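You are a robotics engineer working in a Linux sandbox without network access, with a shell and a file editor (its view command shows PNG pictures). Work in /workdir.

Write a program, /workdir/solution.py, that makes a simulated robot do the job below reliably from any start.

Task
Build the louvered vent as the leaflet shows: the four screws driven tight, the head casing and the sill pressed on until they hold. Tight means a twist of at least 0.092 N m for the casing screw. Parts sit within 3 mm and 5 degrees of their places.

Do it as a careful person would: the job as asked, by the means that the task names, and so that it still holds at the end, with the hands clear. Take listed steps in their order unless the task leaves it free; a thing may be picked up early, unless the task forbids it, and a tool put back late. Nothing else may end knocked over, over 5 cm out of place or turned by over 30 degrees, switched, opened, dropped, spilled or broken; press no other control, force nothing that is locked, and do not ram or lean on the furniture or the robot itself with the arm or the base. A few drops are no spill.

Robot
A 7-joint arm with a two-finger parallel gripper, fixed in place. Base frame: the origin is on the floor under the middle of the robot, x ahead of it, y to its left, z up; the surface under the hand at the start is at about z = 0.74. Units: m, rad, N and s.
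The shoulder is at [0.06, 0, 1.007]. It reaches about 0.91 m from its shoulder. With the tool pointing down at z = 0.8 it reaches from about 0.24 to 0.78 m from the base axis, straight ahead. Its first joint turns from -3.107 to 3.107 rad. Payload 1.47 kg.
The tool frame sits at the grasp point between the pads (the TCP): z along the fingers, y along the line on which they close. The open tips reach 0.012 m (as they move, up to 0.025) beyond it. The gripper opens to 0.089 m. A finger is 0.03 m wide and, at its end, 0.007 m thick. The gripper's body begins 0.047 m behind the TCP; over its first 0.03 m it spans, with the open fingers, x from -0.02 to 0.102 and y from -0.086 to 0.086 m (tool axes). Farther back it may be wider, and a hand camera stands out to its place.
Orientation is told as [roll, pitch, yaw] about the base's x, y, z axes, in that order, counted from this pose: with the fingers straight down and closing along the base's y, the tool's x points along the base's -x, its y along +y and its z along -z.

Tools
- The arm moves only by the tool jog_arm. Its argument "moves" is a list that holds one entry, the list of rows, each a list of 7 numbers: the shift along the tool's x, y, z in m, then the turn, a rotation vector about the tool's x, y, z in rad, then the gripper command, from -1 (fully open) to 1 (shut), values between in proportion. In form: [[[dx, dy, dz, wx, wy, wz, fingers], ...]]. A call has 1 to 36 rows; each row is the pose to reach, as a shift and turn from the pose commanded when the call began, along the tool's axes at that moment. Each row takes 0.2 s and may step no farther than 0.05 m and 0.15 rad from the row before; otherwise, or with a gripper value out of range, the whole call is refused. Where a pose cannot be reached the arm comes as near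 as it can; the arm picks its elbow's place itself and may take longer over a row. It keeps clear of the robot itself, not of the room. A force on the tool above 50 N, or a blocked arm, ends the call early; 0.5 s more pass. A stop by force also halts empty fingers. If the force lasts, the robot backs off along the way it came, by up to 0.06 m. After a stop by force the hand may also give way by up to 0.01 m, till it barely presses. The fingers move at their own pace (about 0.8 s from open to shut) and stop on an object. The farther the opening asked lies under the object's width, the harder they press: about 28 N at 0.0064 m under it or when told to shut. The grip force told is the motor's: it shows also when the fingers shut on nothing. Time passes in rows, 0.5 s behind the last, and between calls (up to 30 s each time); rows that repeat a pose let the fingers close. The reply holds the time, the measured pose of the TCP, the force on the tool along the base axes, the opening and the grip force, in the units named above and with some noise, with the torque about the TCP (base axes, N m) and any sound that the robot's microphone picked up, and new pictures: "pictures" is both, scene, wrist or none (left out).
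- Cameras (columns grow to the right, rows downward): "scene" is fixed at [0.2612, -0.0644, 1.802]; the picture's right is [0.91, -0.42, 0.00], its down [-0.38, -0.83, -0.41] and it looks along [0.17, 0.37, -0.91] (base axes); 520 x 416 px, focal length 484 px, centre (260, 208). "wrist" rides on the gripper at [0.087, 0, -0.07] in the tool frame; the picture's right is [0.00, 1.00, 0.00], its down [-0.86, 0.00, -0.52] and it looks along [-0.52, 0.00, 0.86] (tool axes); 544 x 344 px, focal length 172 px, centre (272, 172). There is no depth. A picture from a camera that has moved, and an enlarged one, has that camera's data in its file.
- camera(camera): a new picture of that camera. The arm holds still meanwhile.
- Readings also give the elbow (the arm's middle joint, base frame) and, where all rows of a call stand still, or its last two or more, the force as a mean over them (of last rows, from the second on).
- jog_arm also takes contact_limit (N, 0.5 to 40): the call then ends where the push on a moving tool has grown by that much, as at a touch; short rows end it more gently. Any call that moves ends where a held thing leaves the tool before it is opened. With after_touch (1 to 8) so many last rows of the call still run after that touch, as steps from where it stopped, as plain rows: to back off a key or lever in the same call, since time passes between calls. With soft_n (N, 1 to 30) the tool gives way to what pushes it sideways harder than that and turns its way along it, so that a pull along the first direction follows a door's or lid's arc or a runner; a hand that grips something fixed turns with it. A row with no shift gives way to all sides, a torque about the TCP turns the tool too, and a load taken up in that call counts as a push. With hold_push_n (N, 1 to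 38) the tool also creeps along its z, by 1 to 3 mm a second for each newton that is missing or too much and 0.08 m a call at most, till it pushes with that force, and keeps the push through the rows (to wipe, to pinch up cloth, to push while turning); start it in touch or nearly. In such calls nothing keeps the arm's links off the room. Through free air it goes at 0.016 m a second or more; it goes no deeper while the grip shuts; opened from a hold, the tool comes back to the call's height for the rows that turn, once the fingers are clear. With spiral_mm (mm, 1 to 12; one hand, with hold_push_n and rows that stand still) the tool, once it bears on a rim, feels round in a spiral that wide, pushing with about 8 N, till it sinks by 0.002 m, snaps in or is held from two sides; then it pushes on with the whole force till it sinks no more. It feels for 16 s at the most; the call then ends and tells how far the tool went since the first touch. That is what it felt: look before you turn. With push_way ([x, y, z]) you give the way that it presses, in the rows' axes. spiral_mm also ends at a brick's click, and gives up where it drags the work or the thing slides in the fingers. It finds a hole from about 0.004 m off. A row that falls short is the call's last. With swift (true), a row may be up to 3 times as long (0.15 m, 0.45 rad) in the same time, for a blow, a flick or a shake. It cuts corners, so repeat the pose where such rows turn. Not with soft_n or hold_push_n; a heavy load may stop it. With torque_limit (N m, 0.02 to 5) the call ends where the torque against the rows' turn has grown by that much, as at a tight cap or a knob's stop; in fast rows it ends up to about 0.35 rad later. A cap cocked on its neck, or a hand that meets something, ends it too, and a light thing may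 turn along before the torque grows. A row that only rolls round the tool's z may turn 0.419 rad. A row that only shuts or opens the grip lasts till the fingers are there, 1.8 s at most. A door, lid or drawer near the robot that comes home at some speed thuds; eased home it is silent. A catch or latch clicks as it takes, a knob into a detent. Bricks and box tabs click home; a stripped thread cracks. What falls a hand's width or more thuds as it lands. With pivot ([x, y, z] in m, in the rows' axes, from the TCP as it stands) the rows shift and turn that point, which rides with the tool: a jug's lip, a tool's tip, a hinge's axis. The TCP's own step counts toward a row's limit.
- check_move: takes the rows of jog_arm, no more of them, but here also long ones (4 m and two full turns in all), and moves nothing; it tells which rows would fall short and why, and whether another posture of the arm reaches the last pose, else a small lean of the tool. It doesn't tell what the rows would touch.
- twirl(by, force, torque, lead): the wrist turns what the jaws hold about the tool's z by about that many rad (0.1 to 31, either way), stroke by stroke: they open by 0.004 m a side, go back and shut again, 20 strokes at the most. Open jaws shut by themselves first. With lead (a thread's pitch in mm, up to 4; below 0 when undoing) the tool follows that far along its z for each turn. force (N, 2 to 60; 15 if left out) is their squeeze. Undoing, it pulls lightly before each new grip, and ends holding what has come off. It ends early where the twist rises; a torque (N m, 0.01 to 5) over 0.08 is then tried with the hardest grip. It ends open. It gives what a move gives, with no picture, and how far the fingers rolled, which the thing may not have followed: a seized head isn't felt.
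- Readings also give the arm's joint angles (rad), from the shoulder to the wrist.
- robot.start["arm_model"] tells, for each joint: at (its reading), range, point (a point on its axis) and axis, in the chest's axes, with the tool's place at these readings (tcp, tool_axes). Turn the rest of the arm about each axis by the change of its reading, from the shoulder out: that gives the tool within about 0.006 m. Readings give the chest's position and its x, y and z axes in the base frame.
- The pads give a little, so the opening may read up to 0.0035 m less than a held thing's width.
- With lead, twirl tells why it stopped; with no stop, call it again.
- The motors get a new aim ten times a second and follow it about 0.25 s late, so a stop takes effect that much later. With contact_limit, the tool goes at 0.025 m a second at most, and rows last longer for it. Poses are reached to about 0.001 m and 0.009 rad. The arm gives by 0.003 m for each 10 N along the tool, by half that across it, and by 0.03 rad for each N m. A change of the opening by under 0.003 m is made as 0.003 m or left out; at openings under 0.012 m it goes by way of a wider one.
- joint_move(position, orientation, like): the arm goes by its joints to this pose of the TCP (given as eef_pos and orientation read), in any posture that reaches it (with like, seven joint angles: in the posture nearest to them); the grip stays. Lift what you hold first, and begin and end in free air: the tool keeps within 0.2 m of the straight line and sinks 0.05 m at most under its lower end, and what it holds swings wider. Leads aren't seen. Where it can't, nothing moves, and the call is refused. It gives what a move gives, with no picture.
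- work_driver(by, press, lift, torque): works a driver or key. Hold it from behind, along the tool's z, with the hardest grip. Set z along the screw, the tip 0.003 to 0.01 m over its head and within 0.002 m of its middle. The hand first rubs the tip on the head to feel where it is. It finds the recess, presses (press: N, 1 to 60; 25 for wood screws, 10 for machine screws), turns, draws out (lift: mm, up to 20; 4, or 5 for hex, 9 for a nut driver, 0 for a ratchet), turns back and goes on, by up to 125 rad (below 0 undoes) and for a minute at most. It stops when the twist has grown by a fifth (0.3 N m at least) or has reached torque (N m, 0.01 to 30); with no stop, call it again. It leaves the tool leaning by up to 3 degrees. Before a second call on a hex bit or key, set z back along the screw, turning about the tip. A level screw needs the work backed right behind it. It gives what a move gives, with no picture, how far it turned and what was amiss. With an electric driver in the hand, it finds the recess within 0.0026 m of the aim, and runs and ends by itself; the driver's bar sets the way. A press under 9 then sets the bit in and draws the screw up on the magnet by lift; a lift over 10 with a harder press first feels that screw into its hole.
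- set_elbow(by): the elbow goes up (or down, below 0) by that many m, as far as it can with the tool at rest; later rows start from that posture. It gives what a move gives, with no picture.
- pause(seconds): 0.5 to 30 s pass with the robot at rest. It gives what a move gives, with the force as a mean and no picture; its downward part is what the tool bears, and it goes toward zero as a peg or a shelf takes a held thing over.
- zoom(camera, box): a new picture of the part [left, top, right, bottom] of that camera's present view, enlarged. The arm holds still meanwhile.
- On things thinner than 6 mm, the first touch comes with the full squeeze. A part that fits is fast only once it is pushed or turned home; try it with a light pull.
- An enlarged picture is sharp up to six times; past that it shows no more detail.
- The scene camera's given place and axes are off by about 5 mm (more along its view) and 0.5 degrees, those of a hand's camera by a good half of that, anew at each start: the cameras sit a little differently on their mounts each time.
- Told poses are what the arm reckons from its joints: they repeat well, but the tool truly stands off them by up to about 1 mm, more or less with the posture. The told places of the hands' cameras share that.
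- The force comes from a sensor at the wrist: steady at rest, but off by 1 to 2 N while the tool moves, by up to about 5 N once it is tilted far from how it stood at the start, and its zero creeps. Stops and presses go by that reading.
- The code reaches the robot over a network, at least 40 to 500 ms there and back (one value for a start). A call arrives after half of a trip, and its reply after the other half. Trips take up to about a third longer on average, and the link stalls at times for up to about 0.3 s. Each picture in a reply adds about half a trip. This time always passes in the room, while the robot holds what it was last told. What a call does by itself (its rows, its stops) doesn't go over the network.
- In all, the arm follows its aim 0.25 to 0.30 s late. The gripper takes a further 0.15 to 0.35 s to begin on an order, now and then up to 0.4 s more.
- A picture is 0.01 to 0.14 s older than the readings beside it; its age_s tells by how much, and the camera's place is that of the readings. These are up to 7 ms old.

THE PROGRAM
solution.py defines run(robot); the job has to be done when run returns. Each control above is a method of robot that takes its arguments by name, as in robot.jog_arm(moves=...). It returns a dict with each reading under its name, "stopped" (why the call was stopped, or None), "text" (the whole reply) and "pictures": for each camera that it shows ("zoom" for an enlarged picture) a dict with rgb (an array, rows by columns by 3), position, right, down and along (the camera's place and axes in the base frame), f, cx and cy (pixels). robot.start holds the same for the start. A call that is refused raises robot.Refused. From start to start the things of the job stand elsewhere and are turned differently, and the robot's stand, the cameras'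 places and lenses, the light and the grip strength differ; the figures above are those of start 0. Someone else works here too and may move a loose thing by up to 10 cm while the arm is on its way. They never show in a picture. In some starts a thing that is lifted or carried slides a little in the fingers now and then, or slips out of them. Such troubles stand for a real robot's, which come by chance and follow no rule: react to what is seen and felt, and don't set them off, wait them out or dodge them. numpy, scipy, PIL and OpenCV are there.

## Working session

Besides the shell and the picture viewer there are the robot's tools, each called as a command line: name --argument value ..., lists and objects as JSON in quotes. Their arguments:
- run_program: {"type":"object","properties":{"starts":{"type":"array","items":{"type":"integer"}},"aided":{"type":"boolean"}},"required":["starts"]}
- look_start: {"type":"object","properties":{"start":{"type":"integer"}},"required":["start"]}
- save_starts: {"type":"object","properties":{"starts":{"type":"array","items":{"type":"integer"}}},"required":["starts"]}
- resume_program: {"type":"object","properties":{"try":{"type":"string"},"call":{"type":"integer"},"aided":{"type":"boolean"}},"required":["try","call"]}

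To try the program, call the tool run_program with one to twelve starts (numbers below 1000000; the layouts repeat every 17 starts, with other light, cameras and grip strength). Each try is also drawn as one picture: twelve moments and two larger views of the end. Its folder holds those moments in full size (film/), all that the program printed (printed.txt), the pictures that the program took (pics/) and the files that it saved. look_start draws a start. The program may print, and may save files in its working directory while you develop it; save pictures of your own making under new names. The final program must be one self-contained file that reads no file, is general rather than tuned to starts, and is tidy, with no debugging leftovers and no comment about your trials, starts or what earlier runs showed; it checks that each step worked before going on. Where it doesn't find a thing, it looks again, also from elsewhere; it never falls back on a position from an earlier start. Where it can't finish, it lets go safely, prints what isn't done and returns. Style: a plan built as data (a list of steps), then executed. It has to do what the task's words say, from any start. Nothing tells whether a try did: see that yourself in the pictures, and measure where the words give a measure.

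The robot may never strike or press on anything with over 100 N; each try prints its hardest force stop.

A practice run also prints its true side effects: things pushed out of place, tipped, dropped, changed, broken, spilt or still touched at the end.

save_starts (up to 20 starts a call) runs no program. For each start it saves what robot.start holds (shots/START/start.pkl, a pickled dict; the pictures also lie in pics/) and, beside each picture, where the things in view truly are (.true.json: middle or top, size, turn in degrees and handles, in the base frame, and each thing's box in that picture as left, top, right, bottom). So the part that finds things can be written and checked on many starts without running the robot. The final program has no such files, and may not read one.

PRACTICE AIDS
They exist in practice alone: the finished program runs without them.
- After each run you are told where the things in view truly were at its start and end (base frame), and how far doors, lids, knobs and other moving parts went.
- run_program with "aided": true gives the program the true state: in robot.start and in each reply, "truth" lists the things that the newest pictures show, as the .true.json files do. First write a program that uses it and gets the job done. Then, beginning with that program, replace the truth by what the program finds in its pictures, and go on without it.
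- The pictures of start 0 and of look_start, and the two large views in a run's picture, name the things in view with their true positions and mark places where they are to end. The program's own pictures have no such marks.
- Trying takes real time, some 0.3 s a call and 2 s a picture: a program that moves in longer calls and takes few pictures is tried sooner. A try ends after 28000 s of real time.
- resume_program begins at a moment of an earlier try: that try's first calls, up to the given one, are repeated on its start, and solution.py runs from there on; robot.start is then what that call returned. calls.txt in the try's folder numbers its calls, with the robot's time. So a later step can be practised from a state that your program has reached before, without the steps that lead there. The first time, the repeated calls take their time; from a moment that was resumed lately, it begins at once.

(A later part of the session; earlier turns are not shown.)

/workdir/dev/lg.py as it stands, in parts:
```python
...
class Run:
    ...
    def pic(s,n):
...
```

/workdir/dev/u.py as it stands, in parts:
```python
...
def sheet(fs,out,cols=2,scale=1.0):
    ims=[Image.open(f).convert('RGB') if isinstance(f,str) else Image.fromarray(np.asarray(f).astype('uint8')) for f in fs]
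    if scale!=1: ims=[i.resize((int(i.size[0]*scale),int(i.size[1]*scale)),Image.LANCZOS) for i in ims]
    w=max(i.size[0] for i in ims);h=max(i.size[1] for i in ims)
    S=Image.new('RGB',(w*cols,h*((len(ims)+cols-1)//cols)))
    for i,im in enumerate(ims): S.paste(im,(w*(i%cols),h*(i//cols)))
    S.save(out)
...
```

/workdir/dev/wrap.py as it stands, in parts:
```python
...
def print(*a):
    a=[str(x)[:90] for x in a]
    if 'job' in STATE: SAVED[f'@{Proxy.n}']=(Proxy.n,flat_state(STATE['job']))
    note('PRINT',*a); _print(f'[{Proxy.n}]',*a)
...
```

run_program --starts '[113,118,121,123,124,125,126,127]'

```text
start 113: the program ran to its end; ended at 864 s after 374 calls; force stops 0; side effects: none; picture: runs/098_start113/film.png
truly, at the start (base frame, m): louver slat middle [0.161, 0.373, 0.774], turned 45.0 degrees; louver slat middle [0.181, 0.393, 0.774], turned 45.0 degrees; louver slat middle [0.201, 0.413, 0.774], turned 45.0 degrees; louver slat middle [0.221, 0.433, 0.774], turned 45.0 degrees; louver slat middle [0.241, 0.452, 0.774], turned 45.0 degrees; louver slat middle [0.26, 0.472, 0.774], turned 45.0 degrees; louver slat middle [0.28, 0.492, 0.774], turned 45.0 degrees; louver slat middle [0.3, 0.512, 0.774], turned 45.0 degrees; louver slat middle [0.32, 0.532, 0.774], turned 45.0 degrees; side casing middle [0.321, 0.152, 0.746], turned -50.0 degrees; side casing middle [0.369, 0.213, 0.746], turned -45.0 degrees; head casing middle [0.598, 0.023, 0.755], turned -43.0 degrees; dark sill middle [0.669, -0.022, 0.753], turned -31.0 degrees; casing screw middle [0.809, -0.027, 0.743], turned 123.0 degrees
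truly, at the end (base frame, m): louver slat middle [0.419, 0.366, 0.767], turned 135.0 degrees; louver slat middle [0.577, 0.207, 0.767], turned 135.0 degrees; louver slat middle [0.557, 0.227, 0.767], turned -45.0 degrees; louver slat middle [0.537, 0.246, 0.767], turned -45.0 degrees; louver slat middle [0.517, 0.266, 0.767], turned -45.0 degrees; louver slat middle [0.498, 0.287, 0.767], turned -45.0 degrees; louver slat middle [0.477, 0.306, 0.767], turned -45.0 degrees; louver slat middle [0.458, 0.326, 0.767], turned -45.0 degrees; louver slat middle [0.438, 0.346, 0.767], turned -45.0 degrees; side casing middle [0.327, 0.151, 0.746], turned -46.0 degrees; side casing middle [0.348, 0.183, 0.746], turned -43.0 degrees; head casing middle [0.598, 0.023, 0.755], turned -43.0 degrees; dark sill middle [0.669, -0.022, 0.753], turned -31.0 degrees; casing screw middle [0.526, 0.089, 0.743], turned 165.0 degrees; casing screw middle [0.809, -0.027, 0.743], turned 123.0 degrees; casing screw middle [0.635, 0.151, 0.743], turned -102.0 degrees
truly, parts that move: way bar (green end pushed in: it drives in; red: o slides from -5 (shut) to 5 (open) mm: 5 at the start, 5 to 5 on the way, 5 at the end
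[228] far side casing: the side casing slipped out of the fingers
[278] far side casing: the side casing slipped out of the fingers
[298] far side casing: no way to fetch the side casing
[314] far side casing: no way to fetch the side casing
[330] far side casing: no way to fetch the side casing
[344] far side casing: no way to take or shift the side casing
[359] far side casing: no way to fetch the side casing
[372] far side casing: no way to take or shift the side casing
[374] Not done: far side casing, check the far side casing, near side casing, check the near side casing,

start 118: the program ran to its end; ended at 979 s after 556 calls; force stops 0; side effects: none; picture: runs/098_start118/film.png
truly, at the start (base frame, m): louver slat middle [0.161, 0.515, 0.774], turned 45.0 degrees; louver slat middle [0.181, 0.535, 0.774], turned 45.0 degrees; louver slat middle [0.201, 0.554, 0.774], turned 45.0 degrees; louver slat middle [0.221, 0.574, 0.774], turned 45.0 degrees; louver slat middle [0.241, 0.594, 0.774], turned 45.0 degrees; louver slat middle [0.26, 0.614, 0.774], turned 45.0 degrees; louver slat middle [0.28, 0.634, 0.774], turned 45.0 degrees; louver slat middle [0.3, 0.653, 0.774], turned 45.0 degrees; louver slat middle [0.32, 0.673, 0.774], turned 45.0 degrees; side casing middle [0.312, 0.304, 0.746], turned -49.0 degrees; side casing middle [0.354, 0.383, 0.746], turned -45.0 degrees; head casing middle [0.582, 0.163, 0.755], turned -44.0 degrees; dark sill middle [0.643, 0.089, 0.753], turned -56.0 degrees; vent frame middle [0.499, 0.428, 0.769], turned -45.0 degrees
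truly, at the end (base frame, m): louver slat middle [0.42, 0.507, 0.767], turned -45.0 degrees; louver slat middle [0.578, 0.349, 0.767], turned -45.0 degrees; louver slat middle [0.559, 0.369, 0.767], turned -45.0 degrees; louver slat middle [0.539, 0.389, 0.767], turned -45.0 degrees; louver slat middle [0.519, 0.409, 0.767], turned -45.0 degrees; louver slat middle [0.499, 0.428, 0.767], turned -45.0 degrees; louver slat middle [0.479, 0.448, 0.767], turned -45.0 degrees; louver slat middle [0.459, 0.468, 0.767], turned -45.0 degrees; louver slat middle [0.44, 0.488, 0.767], turned -45.0 degrees; side casing middle [0.447, 0.376, 0.796], turned -45.0 degrees; side casing middle [0.552, 0.48, 0.796], turned 135.0 degrees; head casing middle [0.616, 0.311, 0.805], turned -45.0 degrees; dark sill middle [0.389, 0.538, 0.804], turned -45.0 degrees; vent frame middle [0.499, 0.428, 0.769], turned -45.0 degrees; vent leaflet middle [0.677, 0.589, 0.873], turned -57.0 degrees; electric cross screwdriver middle [0.805, 0.283, 0.899], turned -84.0 degrees
truly, parts that move: way bar (green end pushed in: it drives in; red: o slides from -5 (shut) to 5 (open) mm: 5 at the start, 5 to 5 on the way, 5 at the end; electric cross screwdriver shaft turns from 0 (shut) to 360 (open) degrees: -0 at the start, -5651.8 to -0 on the way, -5651.8 at the end
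[556] The vent is built.

start 121: the program ran to its end; ended at 1119 s after 653 calls; force stops 0; side effects: none; picture: runs/098_start121/film.png
truly, at the start (base frame, m): louver slat middle [0.197, 0.479, 0.774], turned 45.0 degrees; louver slat middle [0.216, 0.499, 0.774], turned 45.0 degrees; louver slat middle [0.236, 0.519, 0.774], turned 45.0 degrees; louver slat middle [0.256, 0.539, 0.774], turned 45.0 degrees; louver slat middle [0.276, 0.559, 0.774], turned 45.0 degrees; louver slat middle [0.296, 0.578, 0.774], turned 45.0 degrees; louver slat middle [0.315, 0.598, 0.774], turned 45.0 degrees; louver slat middle [0.335, 0.618, 0.774], turned 45.0 degrees; louver slat middle [0.355, 0.638, 0.774], turned 45.0 degrees; side casing middle [0.376, 0.235, 0.746], turned -45.0 degrees; side casing middle [0.365, 0.328, 0.746], turned -50.0 degrees; head casing middle [0.704, 0.172, 0.755], turned -45.0 degrees; dark sill middle [0.744, 0.078, 0.753], turned -50.0 degrees
truly, at the end (base frame, m): louver slat middle [0.454, 0.472, 0.767], turned -45.0 degrees; louver slat middle [0.614, 0.314, 0.767], turned -45.0 degrees; louver slat middle [0.594, 0.334, 0.767], turned -45.0 degrees; louver slat middle [0.574, 0.354, 0.767], turned -45.0 degrees; louver slat middle [0.554, 0.373, 0.767], turned -45.0 degrees; louver slat middle [0.534, 0.393, 0.767], turned -45.0 degrees; louver slat middle [0.514, 0.413, 0.767], turned -45.0 degrees; louver slat middle [0.494, 0.433, 0.767], turned -45.0 degrees; louver slat middle [0.474, 0.452, 0.767], turned -45.0 degrees; side casing middle [0.586, 0.445, 0.796], turned 135.0 degrees; side casing middle [0.482, 0.341, 0.796], turned 135.0 degrees; head casing middle [0.651, 0.276, 0.805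], turned -45.0 degrees; dark sill middle [0.424, 0.503, 0.804], turned -45.0 degrees; vent frame middle [0.534, 0.393, 0.769], turned -45.0 degrees; vent leaflet middle [0.633, 0.612, 0.873], turned -43.0 degrees; electric cross screwdriver middle [0.852, 0.285, 0.899], turned -20.0 degrees
truly, parts that move: way bar (green end pushed in: it drives in; red: o slides from -5 (shut) to 5 (open) mm: 5 at the start, 5 to 5 on the way, 5 at the end; electric cross screwdriver shaft turns from 0 (shut) to 360 (open) degrees: -0 at the start, -5665.7 to -0 on the way, -5665.7 at the end
[590] sill: the sill slipped out of the fingers
[653] The vent is built.

start 123: the program ran to its end; ended at 1081 s after 630 calls; force stops 0; side effects: none; picture: runs/098_start123/film.png
truly, at the start (base frame, m): louver slat middle [0.126, 0.409, 0.774], turned 45.0 degrees; louver slat middle [0.146, 0.428, 0.774], turned 45.0 degrees; louver slat middle [0.166, 0.448, 0.774], turned 45.0 degrees; louver slat middle [0.185, 0.468, 0.774], turned 45.0 degrees; louver slat middle [0.205, 0.488, 0.774], turned 45.0 degrees; louver slat middle [0.225, 0.508, 0.774], turned 45.0 degrees; louver slat middle [0.245, 0.527, 0.774], turned 45.0 degrees; louver slat middle [0.265, 0.547, 0.774], turned 45.0 degrees; louver slat middle [0.284, 0.567, 0.774], turned 45.0 degrees; side casing middle [0.31, 0.173, 0.746], turned -39.0 degrees; side casing middle [0.379, 0.218, 0.746], turned -45.0 degrees; head casing middle [0.54, 0.049, 0.755], turned 116.0 degrees; dark sill middle [0.633, -0.005, 0.753], turned -37.0 degrees; casing screw middle [0.539, -0.103, 0.743], turned -86.0 degrees; electric cross screwdriver middle [0.676, 0.179, 0.899], turned -44.0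 degrees; way bar (green end pushed in: it drives in; red: o middle [0.673, 0.176, 0.848], slid to 0.005 (shut -0.005, open 0.005)
truly, at the end (base frame, m): louver slat middle [0.384, 0.401, 0.767], turned 135.0 degrees; louver slat middle [0.542, 0.243, 0.767], turned -45.0 degrees; louver slat middle [0.523, 0.263, 0.767], turned -45.0 degrees; louver slat middle [0.504, 0.283, 0.767], turned -45.0 degrees; louver slat middle [0.483, 0.302, 0.767], turned -45.0 degrees; louver slat middle [0.464, 0.322, 0.767], turned -45.0 degrees; louver slat middle [0.444, 0.342, 0.767], turned -45.0 degrees; louver slat middle [0.424, 0.362, 0.767], turned -45.0 degrees; louver slat middle [0.404, 0.381, 0.767], turned -45.0 degrees; side casing middle [0.412, 0.27, 0.796], turned -45.0 degrees; side casing middle [0.516, 0.374, 0.796], turned -45.0 degrees; head casing middle [0.581, 0.205, 0.805], turned -45.0 degrees; dark sill middle [0.353, 0.432, 0.804], turned -45.0 degrees; vent frame middle [0.464, 0.322, 0.769], turned -45.0 degrees; electric cross screwdriver middle [0.675, 0.177, 0.899], turned -43.0 degrees; way bar (green end pushed in: it drives in; red: o middle [0.672, 0.174, 0.848], slid to 0.005 (shut -0.005, open 0.005)
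truly, parts that move: way bar (green end pushed in: it drives in; red: o slides from -5 (shut) to 5 (open) mm: 5 at the start, 5 to 5 on the way, 5 at the end; electric cross screwdriver shaft turns from 0 (shut) to 360 (open) degrees: -0 at the start, -7625.6 to -0 on the way, -7625.5 at the end
[630] The vent is built.

start 124: the program ran to its end; ended at 1213 s after 576 calls; force stops 0; side effects: none; picture: runs/098_start124/film.png
truly, at the start (base frame, m): louver slat middle [0.161, 0.444, 0.774], turned 45.0 degrees; louver slat middle [0.181, 0.464, 0.774], turned 45.0 degrees; louver slat middle [0.201, 0.484, 0.774], turned 45.0 degrees; louver slat middle [0.221, 0.503, 0.774], turned 45.0 degrees; louver slat middle [0.241, 0.523, 0.774], turned 45.0 degrees; louver slat middle [0.26, 0.543, 0.774], turned 45.0 degrees; louver slat middle [0.28, 0.563, 0.774], turned 45.0 degrees; louver slat middle [0.3, 0.583, 0.774], turned 45.0 degrees; louver slat middle [0.32, 0.602, 0.774], turned 45.0 degrees; side casing middle [0.328, 0.215, 0.746], turned -47.0 degrees; side casing middle [0.345, 0.295, 0.746], turned -48.0 degrees; head casing middle [0.591, 0.105, 0.755], turned -45.0 degrees; dark sill middle [0.695, 0.054, 0.753], turned -45.0 degrees; casing screw middle [0.683, -0.151, 0.743], turned 60.0 degrees; casing screw middle [0.697, -0.082, 0.743], turned 103.0 degrees; casing screw middle [0.616, 0.051, 0.743], turned 103.0 degrees
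truly, at the end (base frame, m): louver slat middle [0.419, 0.436, 0.767], turned -45.0 degrees; louver slat middle [0.578, 0.279, 0.767], turned -45.0 degrees; louver slat middle [0.558, 0.298, 0.767], turned -45.0 degrees; louver slat middle [0.539, 0.318, 0.767], turned -45.0 degrees; louver slat middle [0.519, 0.338, 0.767], turned -45.0 degrees; louver slat middle [0.499, 0.358, 0.767], turned -45.0 degrees; louver slat middle [0.479, 0.377, 0.767], turned -45.0 degrees; louver slat middle [0.459, 0.397, 0.767], turned -45.0 degrees; louver slat middle [0.439, 0.417, 0.767], turned -45.0 degrees; side casing middle [0.447, 0.305, 0.796], turned -45.0 degrees; side casing middle [0.551, 0.41, 0.796], turned 135.0 degrees; head casing middle [0.616, 0.241, 0.805], turned -45.0 degrees; dark sill middle [0.389, 0.468, 0.804], turned -45.0 degrees; vent frame middle [0.499, 0.357, 0.769], turned -45.0 degrees; vent leaflet middle [0.619, 0.549, 0.873], turned -41.0 degrees; electric cross screwdriver middle [0.784, 0.244, 0.899], turned -46.0 degrees
[576] The vent is built.

start 125: the program ran to its end; ended at 1170 s after 590 calls; force stops 0; side effects: none; picture: runs/098_start125/film.png
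truly, at the start (base frame, m): louver slat middle [0.091, 0.515, 0.774], turned 45.0 degrees; louver slat middle [0.11, 0.535, 0.774], turned 45.0 degrees; louver slat middle [0.13, 0.554, 0.774], turned 45.0 degrees; louver slat middle [0.15, 0.574, 0.774], turned 45.0 degrees; louver slat middle [0.17, 0.594, 0.774], turned 45.0 degrees; louver slat middle [0.19, 0.614, 0.774], turned 45.0 degrees; louver slat middle [0.209, 0.634, 0.774], turned 45.0 degrees; louver slat middle [0.229, 0.653, 0.774], turned 45.0 degrees; louver slat middle [0.249, 0.673, 0.774], turned 45.0 degrees; side casing middle [0.197, 0.334, 0.746], turned -47.0 degrees; side casing middle [0.365, 0.277, 0.746], turned -50.0 degrees; head casing middle [0.54, 0.151, 0.755], turned -43.0 degrees; dark sill middle [0.56, 0.09, 0.753], turned -46.0 degrees; vent frame middle [0.428, 0.428, 0.769], turned -45.0 degrees
truly, at the end (base frame, m): louver slat middle [0.349, 0.508, 0.767], turned -45.0 degrees; louver slat middle [0.508, 0.349, 0.767], turned -45.0 degrees; louver slat middle [0.488, 0.369, 0.767], turned -45.0 degrees; louver slat middle [0.468, 0.389, 0.767], turned -45.0 degrees; louver slat middle [0.448, 0.409, 0.767], turned -45.0 degrees; louver slat middle [0.428, 0.428, 0.767], turned -45.0 degrees; louver slat middle [0.409, 0.448, 0.767], turned -45.0 degrees; louver slat middle [0.389, 0.468, 0.767], turned -45.0 degrees; louver slat middle [0.369, 0.488, 0.767], turned -45.0 degrees; side casing middle [0.376, 0.376, 0.796], turned 135.0 degrees; side casing middle [0.481, 0.481, 0.796], turned 135.0 degrees; head casing middle [0.545, 0.311, 0.805], turned -45.0 degrees; dark sill middle [0.318, 0.538, 0.804], turned -45.0 degrees; vent frame middle [0.428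, 0.428, 0.769], turned -45.0 degrees; electric cross screwdriver middle [0.705, 0.3, 0.899], turned -23.0 degrees; vent leaflet middle [0.576, 0.615, 0.873], turned -35.0 degrees
truly, parts that move: way bar (green end pushed in: it drives in; red: o slides from -5 (shut) to 5 (open) mm: 5 at the start, 5 to 5 on the way, 5 at the end; electric cross screwdriver shaft turns from 0 (shut) to 360 (open) degrees: -0.2 at the start, -7594.1 to -0.2 on the way, -7594.1 at the end
[590] The vent is built.

start 126: the program ran to its end; ended at 1004 s after 590 calls; force stops 0; side effects: none; picture: runs/098_start126/film.png
truly, at the start (base frame, m): louver slat middle [0.126, 0.409, 0.774], turned 45.0 degrees; louver slat middle [0.146, 0.429, 0.774], turned 45.0 degrees; louver slat middle [0.165, 0.448, 0.774], turned 45.0 degrees; louver slat middle [0.185, 0.468, 0.774], turned 45.0 degrees; louver slat middle [0.205, 0.488, 0.774], turned 45.0 degrees; louver slat middle [0.225, 0.508, 0.774], turned 45.0 degrees; louver slat middle [0.245, 0.528, 0.774], turned 45.0 degrees; louver slat middle [0.264, 0.547, 0.774], turned 45.0 degrees; louver slat middle [0.284, 0.567, 0.774], turned 45.0 degrees; side casing middle [0.306, 0.164, 0.746], turned -45.0 degrees; side casing middle [0.34, 0.254, 0.746], turned -48.0 degrees; head casing middle [0.555, 0.054, 0.755], turned -45.0 degrees; dark sill middle [0.654, 0.06, 0.753], turned -47.0 degrees
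truly, at the end (base frame, m): louver slat middle [0.385, 0.402, 0.767], turned -45.0 degrees; louver slat middle [0.543, 0.243, 0.767], turned -45.0 degrees; louver slat middle [0.523, 0.263, 0.767], turned -45.0 degrees; louver slat middle [0.504, 0.283, 0.767], turned -45.0 degrees; louver slat middle [0.484, 0.303, 0.767], turned -45.0 degrees; louver slat middle [0.464, 0.322, 0.767], turned -45.0 degrees; louver slat middle [0.444, 0.342, 0.767], turned -45.0 degrees; louver slat middle [0.424, 0.362, 0.767], turned -45.0 degrees; louver slat middle [0.404, 0.381, 0.767], turned -45.0 degrees; side casing middle [0.412, 0.269, 0.796], turned -45.0 degrees; side casing middle [0.516, 0.375, 0.796], turned -45.0 degrees; head casing middle [0.581, 0.205, 0.805], turned -45.0 degrees; dark sill middle [0.354, 0.432, 0.804], turned -45.0 degrees; vent frame middle [0.464, 0.322, 0.769], turned -45.0 degrees; electric cross screwdriver middle [0.774, 0.226, 0.899], turned -35.0 degrees; way bar (green end pushed in: it drives in; red: o middle [0.771, 0.223, 0.848], slid to 0.005 (shut -0.005, open 0.005)
truly, parts that move: way bar (green end pushed in: it drives in; red: o slides from -5 (shut) to 5 (open) mm: 5 at the start, 5 to 5 on the way, 5 at the end; electric cross screwdriver shaft turns from 0 (shut) to 360 (open) degrees: -0 at the start, -7461.6 to -0 on the way, -7461.6 at the end
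[249] near side casing: the fingers missed the side casing
[590] The vent is built.

start 127: the program ran to its end; ended at 960 s after 579 calls; force stops 0; side effects: none; picture: runs/098_start127/film.png
truly, at the start (base frame, m): louver slat middle [0.428, 0.45, 0.774], turned 0.0 degrees; louver slat middle [0.456, 0.45, 0.774], turned 0.0 degrees; louver slat middle [0.484, 0.45, 0.774], turned 0.0 degrees; louver slat middle [0.512, 0.45, 0.774], turned 0.0 degrees; louver slat middle [0.54, 0.45, 0.774], turned 0.0 degrees; louver slat middle [0.568, 0.45, 0.774], turned 0.0 degrees; louver slat middle [0.596, 0.45, 0.774], turned 0.0 degrees; louver slat middle [0.624, 0.45, 0.774], turned 0.0 degrees; louver slat middle [0.652, 0.45, 0.774], turned 0.0 degrees; side casing middle [0.366, 0.27, 0.746], turned 92.0 degrees; side casing middle [0.45, 0.17, 0.746], turned -99.0 degrees; head casing middle [0.515, -0.089, 0.755], turned -100.0 degrees; dark sill middle [0.381, -0.256, 0.753], turned 11.0 degrees; vent frame middle [0.605, 0.15, 0.769], turned -90.0 degrees
truly, at the end (base frame, m): louver slat middle [0.606, 0.263, 0.767], turned -90.0 degrees; louver slat middle [0.606, 0.039, 0.767], turned -90.0 degrees; louver slat middle [0.605, 0.067, 0.767], turned -90.0 degrees; louver slat middle [0.606, 0.095, 0.767], turned -90.0 degrees; louver slat middle [0.606, 0.123, 0.767], turned -90.0 degrees; louver slat middle [0.606, 0.151, 0.767], turned -90.0 degrees; louver slat middle [0.606, 0.179, 0.767], turned -90.0 degrees; louver slat middle [0.605, 0.207, 0.767], turned -90.0 degrees; louver slat middle [0.605, 0.235, 0.767], turned -90.0 degrees; side casing middle [0.531, 0.15, 0.796], turned -90.0 degrees; side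 casing middle [0.679, 0.151, 0.796], turned -90.0 degrees; head casing middle [0.606, -0.015, 0.805], turned -90.0 degrees; dark sill middle [0.605, 0.306, 0.804], turned 90.0 degrees; vent frame middle [0.605, 0.15, 0.769], turned -90.0 degrees; electric cross screwdriver middle [0.758, -0.164, 0.899], turned -117.0 degrees; vent leaflet middle [0.885, 0.19, 0.873], turned -83.0 degrees
truly, parts that move: way bar (green end pushed in: it drives in; red: o slides from -5 (shut) to 5 (open) mm: 5 at the start, 5 to 5 on the way, 5 at the end; electric cross screwdriver shaft turns from 0 (shut) to 360 (open) degrees: -3704.2 at the start, -7435.8 to -3704.2 on the way, -7435.8 at the end
[579] The vent is built.
```

```bash
cd /workdir && sed 's/jog_arm {.*} stop: stopped in//; s/ q \[.*//; s/array(//g; s/np.float64//g' runs/098_start113/log.txt | sed -n '/== far side casing/,$p' | grep -v "^ \[\|FITS\|UNWIND" | cut -c1-160 | head -70; cd dev; python3 - <<'EOF'
__name__='x'; exec(open('/workdir/dev/lg.py').read())
r=Run('098_start113'); ns=[n for n in r.views if n>215]; print(ns)
sheet([r.pic(n) for n in (ns[3],[n for n in ns if n<262][-1],[n for n in ns if n<298][-2],[n for n in ns if n<344][-1])],'/workdir/pics/a.png',2,1)
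EOF
```

```text
[211] == far side casing t 434.8
[213]    search cream [('0.82', -38, -143), ('0.76', -28, -222)]
[215]    search cream [('0.82', -38, -143), ('0.72', -30, -220), ('0.70', -72, -143)]
[216]    fit side casing share 0.88 at [ -39.7 -143.5    0. ] d [1.6 0.2 0. ] [0. 0. 0.]
[216]    fit side casing share 0.88 at [ -39.7 -143.5    0. ] d [-1.6 -0.2  0. ] [0. 0. 0.]
[222]    fit side casing share 1.00 at [ -39.9 -142.3    0. ] d [-0.2  1.2  0. ] [ 0.  0. -0.]
[224]    feel short 0.3 tcp [ -24.  -142.    25.3]
[225]    shut side casing True 31.8 tool z [   0.    0. -100.]
[227]      row 5: the held thing left the tool; the commanded pose is now the measured one [] F [-0.4, 0.1, -0.3] M [-0.03, -0.06, -0.04] gap 0.0 z 0.863
[227]    FOLLOW stopped in row 5: the held thing left the tool; the commanded pose is now the measured one
[228] PRINT far side casing: the side casing slipped out of the fingers
[232]    search cream [('0.58', -32, -178), ('0.47', -68, -180), ('0.47', -29, -227)]
[233]    fit side casing share 0.39 at [ -33.8 -180.6    0. ] d [2.4 2.2 0. ] [ 0.   0.  -1.1]
[233]    fit side casing share 0.39 at [ -33.8 -180.6    0. ] d [-2.4 -2.2  0. ] [ 0.   0.  -1.1]
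[234]    fit side casing share 0.09 at [ -74.1 -182.     0. ] d [6.5 1.3 0. ] [ 0.   0.  -1.1]
[234]    fit side casing share 0.09 at [ -74.1 -182.     0. ] d [-6.5 -1.3  0. ] [ 0.   0.  -1.1]
[235]    fit side casing share 0.41 at [ -27.1 -229.3    0. ] d [-2.4  2.2  0. ] [ 0.   0.  -0.8]
[235]    fit side casing share 0.41 at [ -27.1 -229.3    0. ] d [ 2.4 -2.2  0. ] [ 0.   0.  -0.8]
[245]    search cream [('0.74', -32, -178)]
[245]    SURVEY side casing 1.1726110424628782 0.9359045904424917 [ -33.  -179.7    7.1] [[-1.   0.  -0. ]
[257]    search cream [('0.75', -29, -226)]
[257]    SURVEY side casing 1.3710092280753445 0.9221688346286738 [ -29.3 -226.9    8.1] [[-1.  -0.   0. ]
[257]    SLIDE [ -0.2 -15.    0. ] [-103.3   -0.    25. ] 1.0
[260]    fit side casing share 0.33 at [ -29.4 -226.8    0. ] d [ 0.1 -0.4  0. ] [0. 0. 0.]
[262]    feel short 0.6 tcp [  73.8 -227.8   25.6]
[263]    shut side casing True 31.8 tool z [   0.    0. -100.]
[264]      row 1: touch [] F [0.0, 0.9, 0.1] M [-0.12, -0.09, -0.04] gap 0.0318 z 0.7643
[264]    feel short 14.0 tcp [  73.6 -229.5   26.1]
[268]    search cream [('0.78', -30, -228), ('0.78', -32, -179), ('0.67', -64, -228)]
[269]    fit side casing share 0.88 at [ -29.5 -228.9    0. ] d [-0.1  1.   0. ] [ 0.   0.  -0.7]
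[269]    fit side casing share 0.88 at [ -29.5 -228.9    0. ] d [ 0.1 -1.   0. ] [ 0.   0.  -0.7]
[273]    fit side casing share 1.00 at [ -29.5 -227.6    0. ] d [0.  1.3 0. ] [0. 0. 0.]
[275]    feel short 0.5 tcp [  -4.6 -228.2   25.5]
[276]    shut side casing True 31.8 tool z [  -0.   -0. -100.]
[277]      row 2: the held thing left the tool; the commanded pose is now the measured one [] F [0.2, 0.1, -0.2] M [-0.01, 0.03, -0.04] gap 0.0 z 0.8226
[277]    FOLLOW stopped in row 2: the held thing left the tool; the commanded pose is now the measured one
[278] PRINT far side casing: the side casing slipped out of the fingers
[296]    search cream [('0.65', -25, -219)]
[296]    SURVEY side casing 1.33314815772049 0.8925244222830369 [ -26.  -215.8    8.5] [[-1.  -0.  -0. ]
[298] PRINT far side casing: no way to fetch the side casing
[312]    search cream [('0.64', -24, -218)]
[312]    SURVEY side casing 1.33713630441967 0.8786589072923586 [ -25.9 -216.     8.3] [[-1.  -0.  -0. ]
[314] PRINT far side casing: no way to fetch the side casing
[328]    search cream [('0.64', -24, -218)]
[328]    SURVEY side casing 1.3369353039459007 0.8964202820571203 [ -26.1 -215.7    8.3] [[ 1.   0.  -0. ]
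[330] PRINT far side casing: no way to fetch the side casing
[344]    search cream [('0.65', -24, -218)]
[344]    SURVEY side casing 1.3371466577524118 0.7839081030006184 [ -25.5 -216.6   10.3] [[-1.  -0.  -0. ]
[344] PRINT far side casing: no way to take or shift the side casing
[357]    search cream [('0.65', -28, -219)]
[357]    SURVEY side casing 1.3353608426715933 0.7710655485660243 [ -25.6 -216.6   10.5] [[-1.  -0.  -0. ]
[359] PRINT far side casing: no way to fetch the side casing
[372]    search cream [('0.65', -28, -219)]
[372]    SURVEY side casing 1.3376771810751176 0.7673966712867184 [ -25.6 -216.7   10.3] [[-1.  -0.  -0. ]
[372] PRINT far side casing: no way to take or shift the side casing
[374] PRINT Not done: far side casing, check the far side casing, near side casing, check the near side casing, 
[216, 217, 222, 232, 233, 234, 235, 238, 240, 243, 245, 250, 252, 255, 257, 260, 268, 269, 270, 273, 285, 287, 292, 296, 298, 304, 307, 310, 312, 314, 320, 323, 326, 328, 330, 336, 339, 342, 344, 350, 352, 355, 357, 359, 365, 367, 370, 372]
```

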